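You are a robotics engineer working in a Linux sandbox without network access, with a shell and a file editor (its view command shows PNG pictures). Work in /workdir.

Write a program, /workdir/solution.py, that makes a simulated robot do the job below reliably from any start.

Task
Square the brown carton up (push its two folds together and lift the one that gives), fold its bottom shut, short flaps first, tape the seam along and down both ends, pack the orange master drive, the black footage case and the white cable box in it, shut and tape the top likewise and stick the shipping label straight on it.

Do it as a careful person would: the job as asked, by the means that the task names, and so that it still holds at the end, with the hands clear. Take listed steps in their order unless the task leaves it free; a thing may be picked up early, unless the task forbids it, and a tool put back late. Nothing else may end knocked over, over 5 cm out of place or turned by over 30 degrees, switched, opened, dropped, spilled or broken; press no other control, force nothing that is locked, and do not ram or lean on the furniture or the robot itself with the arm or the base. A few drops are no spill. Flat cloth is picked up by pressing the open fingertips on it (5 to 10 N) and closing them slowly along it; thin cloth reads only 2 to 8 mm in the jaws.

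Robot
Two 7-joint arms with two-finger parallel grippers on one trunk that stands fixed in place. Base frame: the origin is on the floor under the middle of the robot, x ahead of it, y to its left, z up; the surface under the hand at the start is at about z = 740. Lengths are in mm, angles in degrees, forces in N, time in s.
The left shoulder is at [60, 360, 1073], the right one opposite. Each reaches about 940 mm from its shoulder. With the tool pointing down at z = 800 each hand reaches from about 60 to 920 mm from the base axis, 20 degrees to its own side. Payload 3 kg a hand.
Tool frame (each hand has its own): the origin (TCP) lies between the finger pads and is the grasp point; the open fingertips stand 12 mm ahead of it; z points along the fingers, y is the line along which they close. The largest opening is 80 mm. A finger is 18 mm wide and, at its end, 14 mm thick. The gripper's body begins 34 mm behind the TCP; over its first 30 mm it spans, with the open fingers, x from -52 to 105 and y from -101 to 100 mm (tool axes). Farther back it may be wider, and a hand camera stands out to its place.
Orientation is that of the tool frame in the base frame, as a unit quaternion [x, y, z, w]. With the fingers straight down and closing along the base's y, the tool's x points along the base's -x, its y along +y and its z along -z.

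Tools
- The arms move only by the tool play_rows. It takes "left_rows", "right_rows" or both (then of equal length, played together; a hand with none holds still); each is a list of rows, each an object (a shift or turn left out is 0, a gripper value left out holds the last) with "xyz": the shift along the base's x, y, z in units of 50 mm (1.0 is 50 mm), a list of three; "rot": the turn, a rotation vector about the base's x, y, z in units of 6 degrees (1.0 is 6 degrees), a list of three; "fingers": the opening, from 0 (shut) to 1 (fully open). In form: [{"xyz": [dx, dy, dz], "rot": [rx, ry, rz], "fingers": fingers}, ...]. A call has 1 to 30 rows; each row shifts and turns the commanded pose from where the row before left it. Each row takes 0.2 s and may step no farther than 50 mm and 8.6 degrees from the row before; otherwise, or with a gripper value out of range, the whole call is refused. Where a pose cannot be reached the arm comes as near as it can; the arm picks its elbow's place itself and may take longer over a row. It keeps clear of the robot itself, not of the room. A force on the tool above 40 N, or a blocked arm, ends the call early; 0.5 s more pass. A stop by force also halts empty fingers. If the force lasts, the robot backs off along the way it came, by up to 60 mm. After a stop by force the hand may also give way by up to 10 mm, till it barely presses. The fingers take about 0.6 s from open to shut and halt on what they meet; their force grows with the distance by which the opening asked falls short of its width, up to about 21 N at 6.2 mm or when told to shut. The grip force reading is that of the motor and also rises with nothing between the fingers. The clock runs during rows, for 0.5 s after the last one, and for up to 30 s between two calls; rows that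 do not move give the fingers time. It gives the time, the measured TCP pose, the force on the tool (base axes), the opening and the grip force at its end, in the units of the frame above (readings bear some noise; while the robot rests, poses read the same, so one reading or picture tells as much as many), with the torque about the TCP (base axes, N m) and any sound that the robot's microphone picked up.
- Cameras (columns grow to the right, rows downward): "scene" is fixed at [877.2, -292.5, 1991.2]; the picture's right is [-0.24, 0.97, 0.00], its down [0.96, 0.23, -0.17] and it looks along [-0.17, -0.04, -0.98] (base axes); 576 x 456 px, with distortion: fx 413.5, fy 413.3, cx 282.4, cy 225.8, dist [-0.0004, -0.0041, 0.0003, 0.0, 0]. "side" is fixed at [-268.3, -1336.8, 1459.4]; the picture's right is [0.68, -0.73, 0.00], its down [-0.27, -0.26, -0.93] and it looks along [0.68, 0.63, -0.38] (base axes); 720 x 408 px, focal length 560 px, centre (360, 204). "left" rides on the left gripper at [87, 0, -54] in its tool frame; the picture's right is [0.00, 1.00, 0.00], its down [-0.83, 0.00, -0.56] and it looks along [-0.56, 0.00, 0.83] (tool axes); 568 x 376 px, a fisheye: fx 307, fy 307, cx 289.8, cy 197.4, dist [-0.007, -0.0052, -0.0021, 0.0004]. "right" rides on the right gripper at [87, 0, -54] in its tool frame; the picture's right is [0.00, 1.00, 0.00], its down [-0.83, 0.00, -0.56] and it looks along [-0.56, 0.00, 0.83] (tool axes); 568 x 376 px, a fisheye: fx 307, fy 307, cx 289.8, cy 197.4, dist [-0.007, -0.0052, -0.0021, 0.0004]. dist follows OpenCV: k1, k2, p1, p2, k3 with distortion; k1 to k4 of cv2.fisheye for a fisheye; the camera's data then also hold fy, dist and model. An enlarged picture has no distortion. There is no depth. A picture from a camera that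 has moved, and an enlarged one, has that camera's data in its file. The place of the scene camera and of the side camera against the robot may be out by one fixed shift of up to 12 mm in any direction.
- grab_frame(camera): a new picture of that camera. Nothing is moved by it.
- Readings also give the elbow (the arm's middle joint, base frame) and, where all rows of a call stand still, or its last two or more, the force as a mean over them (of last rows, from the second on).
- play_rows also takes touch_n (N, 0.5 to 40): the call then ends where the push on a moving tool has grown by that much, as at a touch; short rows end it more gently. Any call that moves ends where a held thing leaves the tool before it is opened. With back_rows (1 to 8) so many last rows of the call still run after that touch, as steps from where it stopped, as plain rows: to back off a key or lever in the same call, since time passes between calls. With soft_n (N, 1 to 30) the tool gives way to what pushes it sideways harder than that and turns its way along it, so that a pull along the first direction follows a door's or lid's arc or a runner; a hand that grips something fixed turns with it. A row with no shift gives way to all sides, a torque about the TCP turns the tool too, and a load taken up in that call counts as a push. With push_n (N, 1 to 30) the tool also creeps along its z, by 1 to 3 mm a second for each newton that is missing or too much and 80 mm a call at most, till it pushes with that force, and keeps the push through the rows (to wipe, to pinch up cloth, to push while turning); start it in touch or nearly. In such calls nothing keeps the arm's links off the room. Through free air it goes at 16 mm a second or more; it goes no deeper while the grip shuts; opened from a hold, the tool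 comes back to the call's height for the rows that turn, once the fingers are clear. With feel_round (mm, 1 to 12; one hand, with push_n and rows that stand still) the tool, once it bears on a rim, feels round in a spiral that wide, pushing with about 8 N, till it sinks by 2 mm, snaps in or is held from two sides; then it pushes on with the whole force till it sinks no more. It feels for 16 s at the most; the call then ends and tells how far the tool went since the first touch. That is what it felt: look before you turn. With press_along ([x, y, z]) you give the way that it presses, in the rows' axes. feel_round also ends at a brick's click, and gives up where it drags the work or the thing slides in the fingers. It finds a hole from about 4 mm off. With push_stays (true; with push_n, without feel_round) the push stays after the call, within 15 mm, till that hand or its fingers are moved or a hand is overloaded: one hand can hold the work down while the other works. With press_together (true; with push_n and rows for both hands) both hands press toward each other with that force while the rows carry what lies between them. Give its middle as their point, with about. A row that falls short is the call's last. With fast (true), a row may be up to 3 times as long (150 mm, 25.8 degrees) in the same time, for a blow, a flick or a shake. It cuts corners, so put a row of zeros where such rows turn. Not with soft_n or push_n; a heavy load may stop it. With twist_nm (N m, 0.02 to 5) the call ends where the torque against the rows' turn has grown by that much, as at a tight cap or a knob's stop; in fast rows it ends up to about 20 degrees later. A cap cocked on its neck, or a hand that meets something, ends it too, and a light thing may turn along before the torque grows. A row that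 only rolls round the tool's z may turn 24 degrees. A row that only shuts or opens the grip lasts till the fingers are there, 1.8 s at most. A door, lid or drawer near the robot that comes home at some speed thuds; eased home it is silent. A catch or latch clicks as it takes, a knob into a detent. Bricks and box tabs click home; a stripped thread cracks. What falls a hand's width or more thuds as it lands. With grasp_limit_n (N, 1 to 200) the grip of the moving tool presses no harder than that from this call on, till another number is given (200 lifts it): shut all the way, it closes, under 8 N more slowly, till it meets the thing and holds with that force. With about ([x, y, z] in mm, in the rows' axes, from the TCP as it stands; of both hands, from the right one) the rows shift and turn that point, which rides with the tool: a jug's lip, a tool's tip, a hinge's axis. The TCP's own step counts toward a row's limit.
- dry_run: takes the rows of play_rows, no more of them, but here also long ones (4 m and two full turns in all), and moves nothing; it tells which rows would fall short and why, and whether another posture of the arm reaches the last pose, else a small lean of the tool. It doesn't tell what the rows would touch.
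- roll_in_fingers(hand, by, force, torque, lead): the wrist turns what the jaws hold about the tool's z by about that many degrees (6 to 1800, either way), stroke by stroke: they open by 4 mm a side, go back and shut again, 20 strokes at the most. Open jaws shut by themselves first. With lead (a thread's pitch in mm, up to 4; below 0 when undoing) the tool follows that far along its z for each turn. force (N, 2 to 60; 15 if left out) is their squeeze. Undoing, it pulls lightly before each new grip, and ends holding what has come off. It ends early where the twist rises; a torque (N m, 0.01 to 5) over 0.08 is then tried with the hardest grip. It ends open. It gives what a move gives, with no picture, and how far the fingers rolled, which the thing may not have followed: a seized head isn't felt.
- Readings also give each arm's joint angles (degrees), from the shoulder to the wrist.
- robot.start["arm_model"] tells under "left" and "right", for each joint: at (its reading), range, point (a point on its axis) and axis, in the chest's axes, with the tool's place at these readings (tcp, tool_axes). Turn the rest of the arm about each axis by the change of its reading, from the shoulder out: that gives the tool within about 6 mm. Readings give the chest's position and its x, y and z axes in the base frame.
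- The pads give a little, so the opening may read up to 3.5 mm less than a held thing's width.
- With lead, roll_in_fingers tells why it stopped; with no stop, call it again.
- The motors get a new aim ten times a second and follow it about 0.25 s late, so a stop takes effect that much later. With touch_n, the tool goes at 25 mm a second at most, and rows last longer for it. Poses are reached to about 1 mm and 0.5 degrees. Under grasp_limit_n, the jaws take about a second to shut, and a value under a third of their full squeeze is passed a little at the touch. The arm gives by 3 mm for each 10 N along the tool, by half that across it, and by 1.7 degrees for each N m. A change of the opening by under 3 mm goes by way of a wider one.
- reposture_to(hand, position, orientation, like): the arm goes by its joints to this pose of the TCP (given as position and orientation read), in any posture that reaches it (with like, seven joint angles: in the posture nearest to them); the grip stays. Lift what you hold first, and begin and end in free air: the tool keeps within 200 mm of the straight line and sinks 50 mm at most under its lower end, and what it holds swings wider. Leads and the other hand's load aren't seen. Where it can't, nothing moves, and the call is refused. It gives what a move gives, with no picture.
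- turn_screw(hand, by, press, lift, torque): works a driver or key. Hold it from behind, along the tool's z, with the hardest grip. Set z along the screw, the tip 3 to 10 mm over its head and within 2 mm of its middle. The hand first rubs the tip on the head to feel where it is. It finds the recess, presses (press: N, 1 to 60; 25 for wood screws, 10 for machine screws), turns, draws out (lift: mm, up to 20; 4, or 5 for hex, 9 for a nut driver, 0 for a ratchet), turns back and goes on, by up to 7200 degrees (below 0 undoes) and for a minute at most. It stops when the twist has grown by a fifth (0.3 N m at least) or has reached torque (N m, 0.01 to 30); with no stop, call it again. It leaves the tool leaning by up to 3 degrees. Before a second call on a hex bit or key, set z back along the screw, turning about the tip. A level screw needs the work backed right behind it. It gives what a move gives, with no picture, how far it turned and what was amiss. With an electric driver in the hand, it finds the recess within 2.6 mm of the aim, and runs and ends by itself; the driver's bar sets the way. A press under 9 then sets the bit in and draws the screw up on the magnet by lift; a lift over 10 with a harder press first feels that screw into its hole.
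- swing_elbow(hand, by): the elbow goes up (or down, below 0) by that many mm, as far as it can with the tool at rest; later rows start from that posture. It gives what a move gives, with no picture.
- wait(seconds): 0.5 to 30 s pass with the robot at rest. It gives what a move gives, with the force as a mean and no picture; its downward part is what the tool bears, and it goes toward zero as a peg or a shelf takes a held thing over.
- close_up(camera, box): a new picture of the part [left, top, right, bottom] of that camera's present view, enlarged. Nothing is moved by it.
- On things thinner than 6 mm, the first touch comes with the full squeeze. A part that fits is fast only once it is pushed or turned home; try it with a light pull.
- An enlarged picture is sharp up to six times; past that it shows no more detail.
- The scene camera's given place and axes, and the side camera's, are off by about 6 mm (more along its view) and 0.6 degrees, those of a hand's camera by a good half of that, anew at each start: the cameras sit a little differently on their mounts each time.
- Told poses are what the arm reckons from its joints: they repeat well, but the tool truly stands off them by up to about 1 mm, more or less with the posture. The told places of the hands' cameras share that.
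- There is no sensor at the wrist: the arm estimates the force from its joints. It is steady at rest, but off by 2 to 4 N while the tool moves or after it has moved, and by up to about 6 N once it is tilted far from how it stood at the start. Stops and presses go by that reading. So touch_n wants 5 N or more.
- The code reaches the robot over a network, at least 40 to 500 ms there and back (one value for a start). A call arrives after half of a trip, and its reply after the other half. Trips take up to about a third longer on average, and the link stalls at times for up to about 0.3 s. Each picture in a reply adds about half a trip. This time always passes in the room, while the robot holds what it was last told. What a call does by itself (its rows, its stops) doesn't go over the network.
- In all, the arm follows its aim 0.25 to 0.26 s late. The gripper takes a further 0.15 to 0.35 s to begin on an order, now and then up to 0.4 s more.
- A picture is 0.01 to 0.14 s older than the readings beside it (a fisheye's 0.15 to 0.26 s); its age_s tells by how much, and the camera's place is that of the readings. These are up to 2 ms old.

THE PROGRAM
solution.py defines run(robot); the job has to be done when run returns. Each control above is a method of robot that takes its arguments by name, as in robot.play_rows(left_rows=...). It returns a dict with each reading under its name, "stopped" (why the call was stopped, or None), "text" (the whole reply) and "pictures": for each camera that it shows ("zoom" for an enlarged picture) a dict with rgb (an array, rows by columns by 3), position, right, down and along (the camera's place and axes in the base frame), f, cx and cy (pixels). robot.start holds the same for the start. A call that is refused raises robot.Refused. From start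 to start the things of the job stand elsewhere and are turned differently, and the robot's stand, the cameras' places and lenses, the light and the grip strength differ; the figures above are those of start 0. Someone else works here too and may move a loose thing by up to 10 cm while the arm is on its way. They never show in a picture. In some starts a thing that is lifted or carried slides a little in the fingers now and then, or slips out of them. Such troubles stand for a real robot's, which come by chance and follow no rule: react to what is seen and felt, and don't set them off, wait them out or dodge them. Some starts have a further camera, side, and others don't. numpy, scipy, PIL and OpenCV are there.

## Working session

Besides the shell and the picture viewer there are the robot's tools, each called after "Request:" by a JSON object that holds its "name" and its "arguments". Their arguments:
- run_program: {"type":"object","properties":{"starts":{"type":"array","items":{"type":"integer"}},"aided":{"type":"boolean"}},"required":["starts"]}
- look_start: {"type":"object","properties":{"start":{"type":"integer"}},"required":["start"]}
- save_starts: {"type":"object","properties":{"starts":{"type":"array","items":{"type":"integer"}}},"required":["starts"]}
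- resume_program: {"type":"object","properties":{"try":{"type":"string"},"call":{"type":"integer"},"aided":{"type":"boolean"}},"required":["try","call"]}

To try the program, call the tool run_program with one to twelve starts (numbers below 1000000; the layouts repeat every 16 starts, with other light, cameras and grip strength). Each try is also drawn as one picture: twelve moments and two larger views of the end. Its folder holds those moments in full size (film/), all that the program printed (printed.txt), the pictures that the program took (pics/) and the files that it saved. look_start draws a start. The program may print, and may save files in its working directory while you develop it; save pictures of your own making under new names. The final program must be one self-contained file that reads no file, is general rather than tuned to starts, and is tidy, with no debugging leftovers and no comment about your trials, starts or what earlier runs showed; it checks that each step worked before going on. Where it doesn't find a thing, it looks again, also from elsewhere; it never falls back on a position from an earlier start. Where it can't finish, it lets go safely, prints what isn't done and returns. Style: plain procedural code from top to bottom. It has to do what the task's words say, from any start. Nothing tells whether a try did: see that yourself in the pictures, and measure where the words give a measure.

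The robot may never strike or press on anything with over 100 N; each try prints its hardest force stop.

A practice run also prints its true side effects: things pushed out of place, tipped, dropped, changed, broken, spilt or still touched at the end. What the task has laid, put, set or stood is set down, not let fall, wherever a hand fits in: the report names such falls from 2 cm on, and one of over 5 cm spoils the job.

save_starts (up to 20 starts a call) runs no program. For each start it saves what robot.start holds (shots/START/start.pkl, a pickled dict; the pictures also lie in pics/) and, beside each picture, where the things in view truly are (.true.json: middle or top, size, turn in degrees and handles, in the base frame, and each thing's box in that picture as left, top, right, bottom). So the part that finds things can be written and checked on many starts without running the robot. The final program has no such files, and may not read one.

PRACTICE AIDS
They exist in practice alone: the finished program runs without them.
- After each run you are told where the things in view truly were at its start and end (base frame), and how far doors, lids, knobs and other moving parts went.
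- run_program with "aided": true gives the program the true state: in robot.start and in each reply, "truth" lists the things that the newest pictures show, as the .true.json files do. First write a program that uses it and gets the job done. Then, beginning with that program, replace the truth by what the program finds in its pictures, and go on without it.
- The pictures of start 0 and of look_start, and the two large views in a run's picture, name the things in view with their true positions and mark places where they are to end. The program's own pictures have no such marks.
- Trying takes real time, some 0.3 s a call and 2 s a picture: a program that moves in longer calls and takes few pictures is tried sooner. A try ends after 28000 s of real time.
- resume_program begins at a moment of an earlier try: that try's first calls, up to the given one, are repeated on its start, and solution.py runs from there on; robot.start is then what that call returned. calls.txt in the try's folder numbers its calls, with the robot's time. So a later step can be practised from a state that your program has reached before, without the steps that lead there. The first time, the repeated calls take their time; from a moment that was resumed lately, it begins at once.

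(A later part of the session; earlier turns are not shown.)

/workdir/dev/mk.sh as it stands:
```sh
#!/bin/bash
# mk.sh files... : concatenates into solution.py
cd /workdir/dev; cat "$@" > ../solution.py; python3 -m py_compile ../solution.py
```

```bash
cd /workdir && wc -l src/*.py && cat mk.sh && cat tools/sum.sh
```

```text
   96 src/a_base.py
  153 src/b_motion.py
  168 src/c_vision.py
  273 src/d_find.py
   96 src/dbg.py
  279 src/e_carton.py
  118 src/f_tape.py
  167 src/g_pack.py
  103 src/h_label.py
   50 src/z_run.py
 1503 total
#!/bin/bash
# mk.sh final | mk.sh LAST [run step] : builds solution.py
cd /workdir/src
if [ "$1" = final ]; then cat [a-z]_*.py | grep -v '#D$' > ../solution.py
else (cat [a-z]_*.py dbg.py; echo "LAST = ${1:-99}"; [ -n "$2" ] && echo "RESUME = ('$2', $3)" || echo "RESUME = None"; [ -f extra.py ] && cat extra.py) > ../solution.py
[ -n "$2" ] && grep "^== $3 " ../runs/$2/log.txt
fi; python3 -m py_compile ../solution.py
#!/bin/bash
# sum.sh [run number] [extra grep]: troubles and last step of each start of a run
cd /workdir; n=${1:-$(ls runs | sort -V | tail -1 | cut -d_ -f1)}
for d in $(ls -d runs/${n}_* | sort -V); do echo "## $d $(grep '^==' $d/log.txt | tail -1)"; grep -E "STOP|CRASH|RETRY|extra \{'[^h]|thud|crack${2:+|$2}" $d/log.txt | cut -c1-210; done; date +%T
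```

```bash
cd /workdir && cat src/a_base.py src/b_motion.py
```

```text
"""Squares up a flat carton, shuts and tapes its bottom, packs it, shuts and tapes its top and labels it.

Lengths are in mm, angles in degrees. A pose is (position, rotation matrix); a spot is (x, y, yaw) on the table.
"""
import cv2
import numpy as np
from scipy.ndimage import map_coordinates
from scipy.optimize import least_squares, minimize
from scipy.spatial.transform import Rotation

X, Y, Z = np.eye(3)
DOWN = np.diag([-1.0, 1.0, -1.0])
SIDE = {'left': 1, 'right': -1}
SHOULDER = {'left': (60, 360), 'right': (60, -360)}

TABLE, MAT = 740.0, 744.0
MAT_SIZE = (370, 960)

# The carton: card thickness, half its inside, half its walls' height (to the long and the short flaps' creases).
CARD = 3.6
HALF_LONG, HALF_SHORT = 120.0, 85.0
LONG_CREASE, SHORT_CREASE, FLAP = 51.0, 47.0, 85.0
FLAT_SIZE = (2 * (HALF_LONG + HALF_SHORT), 2 * (LONG_CREASE + FLAP))
LYING_ANGLE, SPRUNG_ANGLE = 70, 55  # where the opened walls and the folded long flaps spring back to

# Height of the walls' middle as the carton lies on a long wall or a short one, or stands on flaps or on its bottom.
ON_LONG_WALL = MAT + HALF_SHORT + CARD
ON_SHORT_WALL = MAT + HALF_LONG + CARD
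ON_FLAPS = MAT + LONG_CREASE + FLAP
ON_BOTTOM = MAT + LONG_CREASE + CARD / 2

ITEMS = {
    'orange master drive': dict(size=(105, 56, 22), tone='warm', sticker=36),
    'black footage case': dict(size=(85, 50, 24), tone='dark', sticker=31),
    'white cable box': dict(size=(110, 52, 32), tone='bright', sticker=0),
}
CARRY_Z = ON_BOTTOM + LONG_CREASE + FLAP + 48
LABEL_SIZE, LABEL_TAB, LABEL_Z = (114, 76), 38, 819.0
FINGER_FACE = np.array([9.0, 0.0, 2.0])

# Parts of the tape gun, seen from a point on its handle: x toward the roller, y toward the roll.
ROLLER, ROLL, HANDLE = np.array([[178.0, -35, 0], [73, 25, 0], [-49.5, 0, 0]])
ROLLER_RADIUS, GUN_GRIP, GUN_Z = 12.0, 11.0, 768.0

state = {}


class Unfinished(Exception):
    """A step could not be done."""


# ---------------------------------------------------------------- geometry

def vec(*values):
    return np.array(values, float)


def rot(axis, angle):
    return Rotation.from_rotvec(np.radians(angle) * np.asarray(axis, float) / np.linalg.norm(axis)).as_matrix()


def sin(angle):
    return np.sin(np.radians(angle))


def cos(angle):
    return np.cos(np.radians(angle))


def wrap(angle, period=360):
    return (angle + period / 2) % period - period / 2


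def at(spot, points):
    """Points given in a spot's own axes, in the base frame."""
    c, s = cos(spot[2]), sin(spot[2])
    return np.asarray(points, float) @ np.array([[c, s, 0], [-s, c, 0], [0, 0, 1]]) + (spot[0], spot[1], 0)


def within(spot, points):
    """Points of the base frame in a spot's own axes."""
    return (np.asarray(points, float) - (spot[0], spot[1], 0)) @ rot(Z, spot[2])


def pose_at(spot, position, rotation):
    return at(spot, position), rot(Z, spot[2]) @ rotation


def near(spot, other, distance, angle):
    return np.linalg.norm(spot[:2] - other[:2]) < distance and abs(wrap(spot[2] - other[2], 180)) < angle


def block(length, width, *heights):
    """Corners of a centred rectangle at each of the heights."""
    return np.array([(i * length / 2, j * width / 2, z) for z in heights for i in (-1, 1) for j in (-1, 1)])


# ---------------------------------------------------------------- moving

def call(control, **arguments):
    reply = getattr(state['robot'], control)(**arguments)
    if control not in ('grab_frame', 'close_up'):
        state.update(reply=reply, views={})
    state['heard'] += str(reply.get('heard', ''))
    dbg_reply(control, reply)  #D
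    return reply


def require(condition, trouble):
    if not condition:
        raise Unfinished(trouble)


def measured(hand):
    reply = state['reply']
    return vec(*reply[hand + '_position']), Rotation.from_quat(reply[hand + '_orientation']).as_matrix()


def force(hand):
    return vec(*state['reply'][hand + '_wrist_force'])


def opening(hand):
    return state['reply'][hand + '_opening']


def moved(pose, offset):
    return pose[0] + offset, pose[1]


def by_tips(position, rotation):
    """The pose that has the fingertips at the position."""
    return position - 12 * rotation[:, 2], rotation


def raised(poses, height):
    return {hand: moved(pose, height * Z) for hand, pose in poses.items()}


def move(*ways, step=40, turn=8, grip=None, may_stop=False, **options):
    """Takes the hands through the ways, each a pose for every moving hand. Tells whether they got to the end."""
    hands = list(ways[0])
    track = {hand: [state['aim'][hand]] for hand in hands}
    rows = {hand: [] for hand in hands}
    for way in ways:
        legs = {hand: (way[hand][0] - track[hand][-1][0],
                       Rotation.from_matrix(way[hand][1] @ track[hand][-1][1].T).as_rotvec(degrees=True))
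                for hand in hands}
        count = max(1, *(int(np.ceil(max(np.linalg.norm(d) / step, np.linalg.norm(w) / turn))) for d, w in legs.values()))
        for hand, (distance, angle) in legs.items():
            row = {'xyz': (distance / count / 50).tolist(), 'rot': (angle / count / 6).tolist()}
            if grip is not None:
                row['fingers'] = (grip[hand] if isinstance(grip, dict) else grip) / 80
            rows[hand] += [row] * count
            twist = Rotation.from_rotvec(angle / count, degrees=True).as_matrix()
            for _ in range(count):
                position, rotation = track[hand][-1]
                track[hand].append((position + distance / count, twist @ rotation))
    total = len(rows[hands[0]])
    for first in range(0, total, 30):
        reply = call('play_rows', **{hand + '_rows': rows[hand][first:first + 30] for hand in hands}, **options)
        trouble = reply['stopped'] or next((key for key in reply if 'out of reach' in key), None)
        for hand in SIDE if reply['stopped'] else hands:
            state['aim'][hand] = measured(hand) if trouble else track[hand][min(first + 30, total)]
        if trouble:
            require(may_stop, trouble)
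            return False
    return True


def go(hand, *poses, **options):
    return move(*({hand: pose} for pose in poses), **options)


def shift(hand, offset, **options):
    return go(hand, moved(state['aim'][hand], offset), **options)


def fingers(width, *hands, **options):
    return move({hand: state['aim'][hand] for hand in hands}, grip=width, **options)


def touch(hand, offset, step=1.0, push=6):
    """Creeps by the offset at most. Tells whether the hand met something."""
    return not shift(hand, offset, step=step, touch_n=push, may_stop=True)


def reposture(hand, pose, like):
    reply = call('reposture_to', hand=hand, position=pose[0].tolist(), like=list(like),
                 orientation=Rotation.from_matrix(pose[1]).as_quat().tolist())
    state['aim'][hand] = measured(hand) if reply['stopped'] else pose
    require(not reply['stopped'], reply['stopped'])


def gate(*hands):
    """High poses beside the work, on the way to and from the parking places."""
    return {hand: (vec(440, SIDE[hand] * 540, 1120), rot(Z, SIDE[hand] * 25) @ DOWN) for hand in hands}


def park():
    """Takes both arms out of the scene camera's sight, and into the posture that all steps begin with."""
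    places = {hand: (vec(150, s * 740, 1120), rot(Z, s * 75) @ DOWN) for hand, s in SIDE.items()}
    places = {hand: pose for hand, pose in places.items() if np.linalg.norm(state['aim'][hand][0] - pose[0]) > 10}
    if places:
        move(gate(*places), places, step=49, may_stop=True)
    for hand, pose in places.items():
        reposture(hand, pose, (-74, -30, 0, 140, 0, 70, 0))


def grasp(hand, name, width, release):
    """Shuts the fingers on a thing of that width, and notes where it lies and how wide to open them again."""
    fingers(0, hand)
    note('grasp', hand[0])  #D
    state['held'][hand] = dict(pose=state['aim'][hand], posture=state['reply'][hand + '_joint angles'], width=width, release=release)
    require(abs(opening(hand) - width + 1) < 5, f'the {name} is not in the hand')


def carries(hand):
    """Whether the hand has lifted a thing and still has it."""
    held = state['held'].get(hand)
    return held and opening(hand) > held['width'] - 8 and np.linalg.norm(state['aim'][hand][0] - held['pose'][0]) > 5


def put_back(hand):
    """Sets what the hand holds down where it was taken from."""
    held = state['held'][hand]
    pose = held['pose']
    reposture(hand, moved(pose, 280 * Z), held['posture'])
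    go(hand, moved(pose, 60 * Z), step=30)
    if go(hand, moved(pose, 14 * Z), step=10, may_stop=True):
        touch(hand, -14 * Z, step=1.5)
    fingers(held['release'], hand, may_stop=True)
    del state['held'][hand]
    go(hand, moved(pose, pose[1] @ (14, 0, -5)), moved(pose, 200 * Z), step=25, may_stop=True)


def let_go():
    """Backs both hands off the work, puts back what they hold and parks them."""
    state['held'] = {hand: state['held'][hand] for hand in SIDE if carries(hand)}
    for hand in ('right', 'left'):
        if hand not in state['held']:
            fingers(min(opening(hand) + 30, 80), hand, may_stop=True)
        position, rotation = state['aim'][hand]
        clear = position - 15 * rotation[:, 2] + 5 * Z
        rise = max((1180 if hand in state['held'] else 1060) - clear[2], 30)
        go(hand, (clear, rotation), (clear + rise * Z, rotation), step=15, may_stop=True)
    for hand in list(state['held']):
        put_back(hand)
    park()
```

```bash
cd /workdir && cat src/c_vision.py src/d_find.py
```

```text
# ---------------------------------------------------------------- pictures

def project(view, points):
    """Picture coordinates of points in the base frame."""
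    x, y, z = np.moveaxis((np.asarray(points, float) - view['position']) @ view['axes'], -1, 0)
    k = view.get('dist')
    if view.get('model') == 'fisheye':
        radius = np.hypot(x, y) + 1e-9
        angle = np.arctan2(radius, z)
        scale = angle * np.polyval([k[3], k[2], k[1], k[0], 1], angle ** 2) / radius
    elif k is not None:
        scale = np.polyval([k[4], k[1], k[0], 1], np.minimum((x * x + y * y) / z ** 2, 1.5)) / z
    else:
        scale = 1 / z
    return np.stack([view['cx'] + view['f'] * x * scale, view['cy'] + view.get('fy', view['f']) * y * scale], -1) - 0.5


def as_view(picture, correction=np.zeros(6)):
    """A picture with its camera's place and axes, shifted and turned by the correction."""
    axes = np.column_stack([picture['right'], picture['down'], picture['along']])
    turn = Rotation.from_rotvec(correction[3:], degrees=True).as_matrix()
    return dict(picture, position=picture['position'] + correction[:3], axes=turn @ axes)


def tone(view, kind):
    """How warm, green, red, bright or dark each pixel is. Logarithms make contrasts independent of the light."""
    r, g, b = np.moveaxis(np.log(view['rgb'].astype(np.float32) + 12), -1, 0)
    return {'warm': r - b, 'green': g - r, 'red': r - g, 'bright': (r + b) / 2, 'dark': -g}[kind]


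def sample(view, kind, points):
    """The picture's tone at points of the base frame."""
    return map_coordinates(tone(view, kind), project(view, points).T[::-1], order=1, mode='nearest').T


def region(view, corners):
    """Which pixels lie inside the corners' outline."""
    hull = cv2.convexHull(np.round(project(view, corners)).astype(np.int32))
    return cv2.fillConvexPoly(np.zeros(view['rgb'].shape[:2], np.uint8), hull, 1) > 0


def rectify(view, image, centre, rows, columns, reach, grain):
    """The image redrawn on a square of a plane, grain mm a pixel; NaN where the picture does not show it."""
    steps = np.arange(-round(reach / grain), round(reach / grain) + 1) * grain
    points = centre + steps[:, None, None] * rows + steps[None, :, None] * columns
    pixels = project(view, points).astype(np.float32)
    return cv2.remap(image, pixels[..., 0], pixels[..., 1], cv2.INTER_LINEAR, borderValue=np.nan), points


def print_on(view, spot, height, reach):
    """The fine detail of a level square round the spot, a millimetre a pixel."""
    image, axes = cv2.GaussianBlur(tone(view, 'bright'), (0, 0), 1), rot(Z, spot[2])
    flat = np.nan_to_num(rectify(view, image, at(spot, height * Z), axes[:, 0], axes[:, 1], reach + 8, 1)[0], nan=image.mean())
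    return (cv2.GaussianBlur(flat, (0, 0), 1.2) - cv2.GaussianBlur(flat, (0, 0), 3))[8:-8, 8:-8]


def likeness(name, view, spot, height, slack):
    """How well the print seen on a thing earlier matches the picture, at most slack mm from the spot."""
    pattern = state['prints'][name]
    shown = print_on(view, spot, height, len(pattern) // 2 + slack)
    return max(cv2.matchTemplate(cv2.resize(shown, None, fx=scale, fy=scale), pattern, cv2.TM_CCOEFF_NORMED).max()
               for scale in (0.92, 0.96, 1, 1.04, 1.08))


def find_patches(view, kind, patches, centre, reach, yaws=range(-90, 90, 6), allowed=None, grain=3):
    """Spot and contrast of the best match for level rectangles (u, v, length, width) that stand out on all sides."""
    image = tone(view, kind)
    margin = np.abs(patches).max() + 5 * grain
    best = (None, -np.inf)
    for yaw in yaws:
        flat, points = rectify(view, image, centre, rot(Z, yaw) @ X, rot(Z, yaw) @ Y, reach + margin, grain)
        inner, outer = np.nan_to_num(flat, nan=image.min()), np.nan_to_num(flat, nan=np.median(image))
        contrasts = []
        for patch in np.array(patches) / grain:
            half = np.round(patch[2:] / 2).astype(int)
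            for step, size in (((1, 0), (2 * half[1] - 1, 3)), ((0, 1), (3, 2 * half[0] - 1))):
                bands = cv2.blur(inner, size), cv2.blur(outer, size)
                for sign in (-1, 1):
                    inside, outside = (np.roll(band, -np.round(patch[:2] + sign * (half + gap) * step).astype(int), (0, 1))
                                       for band, gap in zip(bands, (-2, 3)))
                    contrasts.append(inside - outside)
        response = np.sort(np.reshape(contrasts, (-1, 4, *flat.shape)), 1)[:, :2].mean(1).min(0)
        response[np.linalg.norm(points - centre, axis=-1) > reach] = -9
        if allowed:
            response[~allowed(points)] = -9
        index = np.unravel_index(response.argmax(), response.shape)
        if response[index] > best[1]:
            best = (vec(*points[index][:2], yaw), float(response[index]))
    return best


def outline(view, corners):
    """Points along the edges of the corners' outline in the picture, with each edge's outward normal and length."""
    pixels = project(view, corners)
    hull = pixels[cv2.convexHull(pixels.astype(np.float32), returnPoints=False)[:, 0]]
    edges = np.roll(hull, -1, 0) - hull
    lengths = np.linalg.norm(edges, axis=1) + 1e-9
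    return hull[:, None] + edges[:, None] * np.linspace(0.06, 0.94, 24)[:, None], edges[:, ::-1] * (1, -1) / lengths[:, None], lengths


def outline_contrast(view, image, parts, offset, creases):
    """Inner less outer tone along the parts' common outline; with creases, the steps of tone along all their outlines."""
    outlines = [outline(view, part) for part in parts]
    total = weight = 1e-9
    for points, normals, lengths in outlines:
        inner, outer = (map_coordinates(image, (points + s * offset * normals[:, None]).T[::-1], order=1, mode='nearest').T
                        for s in (-1, 1))
        shown = np.ones(inner.shape)
        for others, outward, _ in outlines:
            if others is not points and not creases:
                beyond = (points + normals[:, None]) @ outward.T - np.sum(others[:, 0] * outward, 1)
                shown *= np.clip(beyond.max(-1) / 2, 0, 1)
        contrasts = np.sum((inner - outer) * shown, 1) / (shown.sum(1) + 1e-9)
        total += np.tanh(2 * (np.abs(contrasts) if creases else contrasts)) / 2 @ (lengths * shown.mean(1))
        weight += lengths @ shown.mean(1)
    return total / weight


def fit_outline(view, kind, shape, guesses, blurs=(8, 4, 1.5), creases=False):
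    """Moves the spot, and the shape's own further values, until the shape's outlines lie on edges of the picture.

    Gives the values and the mean contrast along the outlines.
    """
    image, guesses = tone(view, kind), np.atleast_2d(guesses).astype(float)
    values = guesses[0]
    corners = shape(*values[3:])[0]
    per_mm = view['f'] / np.linalg.norm(at(values, corners.mean(0)) - view['position'])
    units = np.ones(len(values))
    units[2:] = np.degrees(2 / np.ptp(corners[:, :2], axis=0).max())

    def misfit(trial, blurred, offset):
        return -outline_contrast(view, blurred, [at(trial, part) for part in shape(*trial[3:])], offset, creases)

    for blur in blurs:
        blurred = cv2.GaussianBlur(image, (0, 0), 0.7 * blur * per_mm)
        offset = max(blur * per_mm, 1)
        values = min(guesses, key=lambda guess: misfit(guess, blurred, offset))
        simplex = np.vstack([values, values + np.diag(units) * blur])
        result = minimize(misfit, values, (blurred, offset), 'Nelder-Mead',
                          options={'initial_simplex': simplex, 'xatol': 0.05, 'fatol': 1e-4})
        guesses = [result.x]
    dbg_fit(view, shape, result.x, -result.fun)  #D
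    return result.x, -result.fun


def find_fingers(view, position, rotation):
    """Where the upper face of the shut fingertips shows in the picture, or None."""
    grain = 0.4
    flat, points = rectify(view, view['rgb'].min(2).astype(np.float32), position + rotation @ FINGER_FACE,
                           rotation[:, 2], rotation[:, 1], 64, grain)
    template = np.zeros((111, 151), np.float32)
    finger = np.array([(8.2, 9), (13.4, 9), (13.4, -8), (24.5, -25), (24.5, -28), (19.6, -28), (8.2, -10.5)])
    for s in (-1, 1):
        cv2.fillPoly(template, [np.round((finger * (s, 1) / grain + (75, 70)) * 16).astype(np.int32)], 1, shift=4)
    match = cv2.matchTemplate(np.nan_to_num(flat), cv2.GaussianBlur(template, (0, 0), 1), cv2.TM_CCOEFF_NORMED)
    _, best, _, (column, row) = cv2.minMaxLoc(match)
    return project(view, points[row + 70, column + 75]) if best > 0.5 else None


def camera_correction(sightings):
    """The shift and turn of the camera that best explain (picture, point, pixel) sightings."""
    def residuals(correction):
        misses = [(project(as_view(picture, correction), point) - pixel)
                  * np.linalg.norm(point - picture['position']) / picture['f'] for picture, point, pixel in sightings]
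        return np.r_[np.ravel(misses) / 0.6, correction[:3] / 8, correction[3:] / 0.8]

    return least_squares(residuals, np.zeros(6), loss='soft_l1', f_scale=2).x


# ---------------------------------------------------------------- finding things

def camera_view(camera, picture):
    return dict(as_view(picture, state['correction'] * (camera == 'scene')), camera=camera, picture=picture)


def look(camera='scene'):
    """The camera's picture of things as they have been since the last move."""
    if camera not in state['views']:
        state['views'][camera] = camera_view(camera, call('grab_frame', camera=camera)['pictures'][camera])
    return state['views'][camera]


def look_closer(view, point, radius):
    """An enlarged picture, from the view's camera, of what lies within the radius of the point."""
    size = vec(*view['rgb'].shape[1::-1])
    half = size / 2 * min(1, 2 * view['f'] * radius / np.linalg.norm(point - view['position']) / size.min())
    middle = np.clip(project(view, point), half, size - half)
    reply = call('close_up', camera=view['camera'], box=[int(v) for v in (*(middle - half), *(middle + half))])
    return camera_view(view['camera'], reply['pictures']['zoom'])


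def looks(name, place):
    """Pictures in which to seek a thing until it is found: the scene camera's, then a hand's from both sides of the place."""
    park()
    yield look()
    hand = 'left' if place[1] > -100 else 'right'
    for side in (-90, 90):
        dbg('   LOOK AGAIN', name)  #D
        above = vec(min(place[0], 600), place[1] + side, 1130), rot(Y, 20) @ DOWN
        move(gate(hand), {hand: above}, step=49, grip=80, may_stop=True)
        yield look(hand)
    raise Unfinished(f'the {name} is not to be seen')


def remember(name, spot, parts):
    """Keeps the scene camera's picture of a thing that has been found."""
    park()
    state['seen'][name] = look(), at(spot, np.vstack(parts))


def check_unmoved(name):
    """Raises if mat has come bare where the thing was last seen."""
    before, corners = state['seen'][name]
    old, new = tone(before, 'green'), tone(look(), 'green')
    mat = np.percentile(old[region(before, at(state['mat'], block(*MAT_SIZE, MAT)))], 75)
    bared = region(before, corners) & (old < mat - 0.4) & (new > mat - 0.12)
    dbg_bared(cv2.erode(bared.astype(np.uint8), np.ones((2, 2))).sum())  #D
    require(cv2.erode(bared.astype(np.uint8), np.ones((2, 2))).sum() < 25, f'the {name} was moved meanwhile')


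def find_mat():
    place = vec(600, -200, MAT)
    for view in looks('packing mat', place):
        spot, contrast = find_patches(view, 'green', [(0, 0, *MAT_SIZE)], place, 400, range(-12, 13, 2), grain=8)
        if contrast > 0.06:
            state['mat'] = fit_outline(view, 'green', lambda: [block(*MAT_SIZE, MAT)], spot, (8, 4))[0]
            return


def calibrate():
    """Shows the scene camera the right hand's fingertips in several places, and corrects the camera's pose."""
    scene, rotation = look(), rot(X, 80) @ rot(Z, -90) @ DOWN
    move(gate('right'), {'right': (vec(450, -450, 1120), rot(X, 40) @ rot(Z, -90) @ DOWN)}, step=49, grip=0)
    sightings = []
    for x, y, z in ((500, -120, 1050), (680, -120, 900), (680, 120, 1050), (500, 120, 880), (590, 0, 860), (590, 0, 1080)):
        go('right', (vec(x, state['mat'][1] + y, z), rotation), step=49, may_stop=True)
        position, held = measured('right')
        picture = look_closer(scene, position, 80)['picture']
        pixel = find_fingers(as_view(picture), position, held)
        if pixel is not None:
            sightings.append((picture, position + held @ FINGER_FACE, pixel))
    require(len(sightings) >= 4, 'the scene camera does not show the fingers')
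    state['correction'] = camera_correction(sightings)


def find_label():
    place = at(state['mat'], (90, 310, LABEL_Z))
    for view in looks('label', place):
        spot, contrast = find_patches(view, 'bright', [(0, 0, *LABEL_SIZE)], place, 130, range(-40, 41, 5))
        if contrast > 0.35:
            view = look_closer(view, at(spot, LABEL_Z * Z), 100)
            state['label'] = fit_outline(view, 'bright', lambda: [block(*LABEL_SIZE, LABEL_Z)], spot, (4, 1.5))[0]
            state['prints']['label'] = print_on(view, state['label'], LABEL_Z, 31)
            return park()


def gun_shape():
    hub = [ROLL + (37 * cos(angle), 37 * sin(angle), GUN_Z + 24) for angle in range(0, 360, 20)]
    return [HANDLE + block(131, 24, GUN_Z - 13, GUN_Z + 9), np.array(hub)]


def find_gun():
    place = at(state['mat'], (0, -280, GUN_Z))
    for view in looks('tape gun', place):
        handle, contrast = find_patches(view, 'red', [(0, 0, 131, 27)], place, 330, allowed=on_table)
        if contrast > 0.3:
            guesses = [(*at((*handle[:2], yaw), -HANDLE)[:2], yaw) for yaw in handle[2] + vec(-4, 0, 4, 176, 180, 184)]
            spot, contrast = fit_outline(look_closer(view, at(handle, GUN_Z * Z), 190), 'red', gun_shape, guesses, (6, 3, 1.5))
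            if contrast > 0.17:
                state['gun'] = vec(*spot[:2], wrap(spot[2]))
                return remember('tape gun', spot, gun_shape())


def on_table(points):
    return within(state['mat'], points)[..., 0] > -MAT_SIZE[0] / 2 - 10


def ground(spot):
    """Height of what an item lies on: the mat, the table, or the edge between them."""
    inside = np.min(np.divide(MAT_SIZE, 2) - np.abs(within(state['mat'], (*spot[:2], 0))[:2]))
    return np.interp(inside, (-45, 15), (TABLE, MAT))


def item_top(name, spot):
    return ground(spot) + ITEMS[name]['size'][2]


def search_item(name, view, place, reach, allowed=None):
    """Rough spot and contrast of an item; one with a sticker shows as two patches, one at each end."""
    item = ITEMS[name]
    (length, width, height), sticker = item['size'], item['sticker']
    ends = [(s * (length + sticker) / 4, 0, (length - sticker) / 2, width) for s in (-1, 1)]
    return find_patches(view, item['tone'], ends if sticker else [(0, 0, length, width)], place + (height - 4) * Z, reach,
                        allowed=allowed)


def fit_item(name, view, spot):
    item, base = ITEMS[name], ground(spot)
    length, width, height = item['size']
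    if item['sticker']:
        parts = [np.vstack([block(length, width, base + 4, base + height - 4), block(length - 8, width - 8, base, base + height)])]
    else:
        parts = [block(length, width, base, base + height), block(length, width, base + height)]
    return fit_outline(view, item['tone'], lambda: parts, spot, (5, 2.5, 1), creases=not item['sticker'])[0]


def find_items():
    """Finds the items that are still to be packed."""
    def off_feeder(points):
        return on_table(points) & (np.abs(within(state['label'], points)[..., :2] - (26, 0)).max(-1) > 70)

    place = at(state['mat'], (0, 330, MAT))
    for name in state['items']:
        for view in looks(name, place):
            spot, contrast = search_item(name, view, place, 480, off_feeder)
            if contrast > 0.2:
                view = look_closer(view, at(spot, (MAT + 12) * Z), 100)
                spot = state['items'][name] = fit_item(name, view, spot)
                state['prints'][name] = print_on(view, spot, item_top(name, spot), 20)
                dbg_item(name, spot, contrast)  #D
                break
    park()


def flat_shape():
    return [block(*FLAT_SIZE, MAT + 1, MAT + 12)]


def lying_shape(skew):
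    """The opened carton on a long wall, its short walls that far off their usual lean; the spot is the lower wall's."""
    floor = block(2 * HALF_LONG + CARD, FLAT_SIZE[1], MAT + 1)
    return [np.vstack([floor, floor + vec(cos(LYING_ANGLE + skew), 0, sin(LYING_ANGLE + skew)) * 2 * HALF_SHORT + 5 * Z])]


def flap_point(side, half, crease, angle, radius, gap):
    """A point off the outer face of a flap that is folded in by the angle, and that face's normal."""
    normal = vec(0, side * cos(angle), sin(angle))
    return vec(0, side * (half - radius * sin(angle)), crease + radius * cos(angle)) + normal * (CARD + gap), normal


def standing_shape(middle, short=0, long=0):
    """The carton with its walls' middle at that height and its upper flaps folded in by these angles."""
    def flap(side, half, crease, angle, width):
        return np.array([flap_point(side, half + CARD / 2, middle + crease, angle, radius, -gap * CARD)[0] + x * width / 2 * X
                         for radius in (0, FLAP) for gap in (0.5, 1.5) for x in (-1, 1)])

    parts = [block(2 * (HALF_LONG + CARD) - 1, 2 * (HALF_SHORT + CARD) - 1, MAT + 1, middle + SHORT_CREASE + 1)]
    parts += [flap(s, HALF_SHORT, LONG_CREASE, long, 2 * HALF_LONG - 5) for s in (-1, 1)]
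    parts += [flap(s, HALF_LONG, SHORT_CREASE, short, 2 * HALF_SHORT - 7)[:, [1, 0, 2]] for s in (-1, 1)]
    if short == long:
        parts = [np.vstack(parts)]
    return lambda skew: [part + np.outer(part[:, 1] * sin(skew), X) for part in parts]


def find_flat_carton():
    """Finds the flat carton; its x runs from the upper short wall to the upper long one, as the slots between the flaps tell."""
    place = at(state['mat'], (MAT + 10) * Z)
    for view in looks('flat carton', place):
        spot, contrast = find_patches(view, 'warm', [(0, 0, *FLAT_SIZE)], place, 300, range(-90, 90, 3), grain=6)
        if contrast > 0.2:
            view = look_closer(view, at(spot, MAT * Z), 270)
            spot = fit_outline(view, 'warm', flat_shape, spot, (8, 4, 2))[0]
            u, v = np.meshgrid(HALF_LONG - HALF_SHORT + np.arange(-12, 13), np.r_[-125:-60:3, 62:125:3])
            profiles = [sample(view, 'dark', at(spot, np.dstack([s * u, v, np.full_like(u, MAT + 11)]))).mean(0) for s in (-1, 1)]
            turned = np.argmax([profile.max() - np.median(profile) for profile in profiles])
            state['carton'] = vec(*spot[:2], wrap(spot[2] + 90 + 180 * turned) - 90)
            dbg('flat', state['carton'])  #D
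            return remember('carton', spot, flat_shape())


def find_carton(*shapes):
    """Finds the carton near where it was left. Tells whether it is more like the first of the shapes than like the others."""
    place, offsets = at(state['carton'], ON_FLAPS * Z), range(-100, 101, 25)
    guesses = [(*state['carton'] + (x, y, yaw), 0) for x in offsets for y in offsets for yaw in (0, -12, 12, -24, 24)]
    for view in looks('carton', place):
        view = look_closer(view, place, 260)
        rough = fit_outline(view, 'warm', shapes[0], guesses, (12,))[0]
        fits = [fit_outline(view, 'warm', shape, rough, (5, 1.5)) for shape in shapes]
        best = np.argmax([contrast for _, contrast in fits])
        fit, contrast = fits[best]
        dbg_carton(view, shapes[best], fit, [contrast for _, contrast in fits])  #D
        if contrast > 0.14:
            state.update(carton=fit[:3], skew=fit[3])
            remember('carton', fit, shapes[best](fit[3]))
            return best == 0


def upper_face_is_shut(top):
    """Whether the carton shows neither a dark gap nor a shaded inside at that height."""
    face = [(x, y, top) for x in range(-102, 103, 3) for y in range(-69, 70, 3)]
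    darkest, usual = np.percentile(sample(look(), 'bright', at(state['carton'], face)), (2, 50))
    dbg(f'   face {usual - darkest:.2f}')  #D
    return usual - darkest < 0.55


# ---------------------------------------------------------------- room to work

def fixtures():
    """The label feeder and the tape gun as blocks, each (spot, length, width, top)."""
    def part(spot, offset, *size):
        return (vec(*at(spot, offset)[:2], spot[2]), *size)

    label, gun = state['label'], state['gun']
    return [(label, *LABEL_SIZE, LABEL_Z), part(label, 26 * X, 120, 120, LABEL_Z),
            part(gun, HANDLE, 140, 24, GUN_Z + 13), part(gun, ROLLER + (-25, 12, 0), 75, 50, GUN_Z + 24),
            *(part(gun, ROLL, 108 * cos(angle), 108 * sin(angle), GUN_Z + 24) for angle in (15, 35, 55, 75))]


def item_blocks(without=None):
    return [(spot, *ITEMS[name]['size'][:2], MAT + ITEMS[name]['size'][2])
            for name, spot in state['items'].items() if name != without]


def obstacles(without=None):
    return fixtures() + item_blocks(without)


def clearance(points, blocks):
    """The least distance of the points from the blocks; below zero if one lies inside."""
    least = np.inf
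    for spot, length, width, top in blocks:
        outside = np.abs(within(spot, points)) - (length / 2, width / 2, top)
        least = min(least, np.min(np.linalg.norm(np.maximum(outside, 0), axis=-1) + np.minimum(outside.max(-1), 0)))
    return least


def hand_points(pose, width):
    """Points on the outside of a hand whose fingers are that far apart."""
    points = [(x, s * (width / 2 + y), z) for x in (-10, 10) for s in (-1, 1) for y, z in ((0, 12), (14, 12), (25, -25))]
    points += [(s * x, y, z) for s in (-1, 1) for y in range(-100, 101, 20) for x, z in ((20, -34), (30, -108))]
    points += [(x, y, z) for y in (-15, 15) for x, z in ((-52, -40), (60, -60), (99, -46), (112, -62))]
    points += [(r * cos(angle), r * sin(angle), z) for r, z in ((55, -150), (110, -190)) for angle in range(0, 360, 30)]
    return pose[0] + np.array(points) @ pose[1].T


def rim_points(spot, length, width):
    """Points round the foot of a rectangle."""
    along = np.linspace(-0.5, 0.5, 17)
    return at(spot, [(u * length, v * width, MAT) for u in along for v in along if max(abs(u), abs(v)) == 0.5])
```

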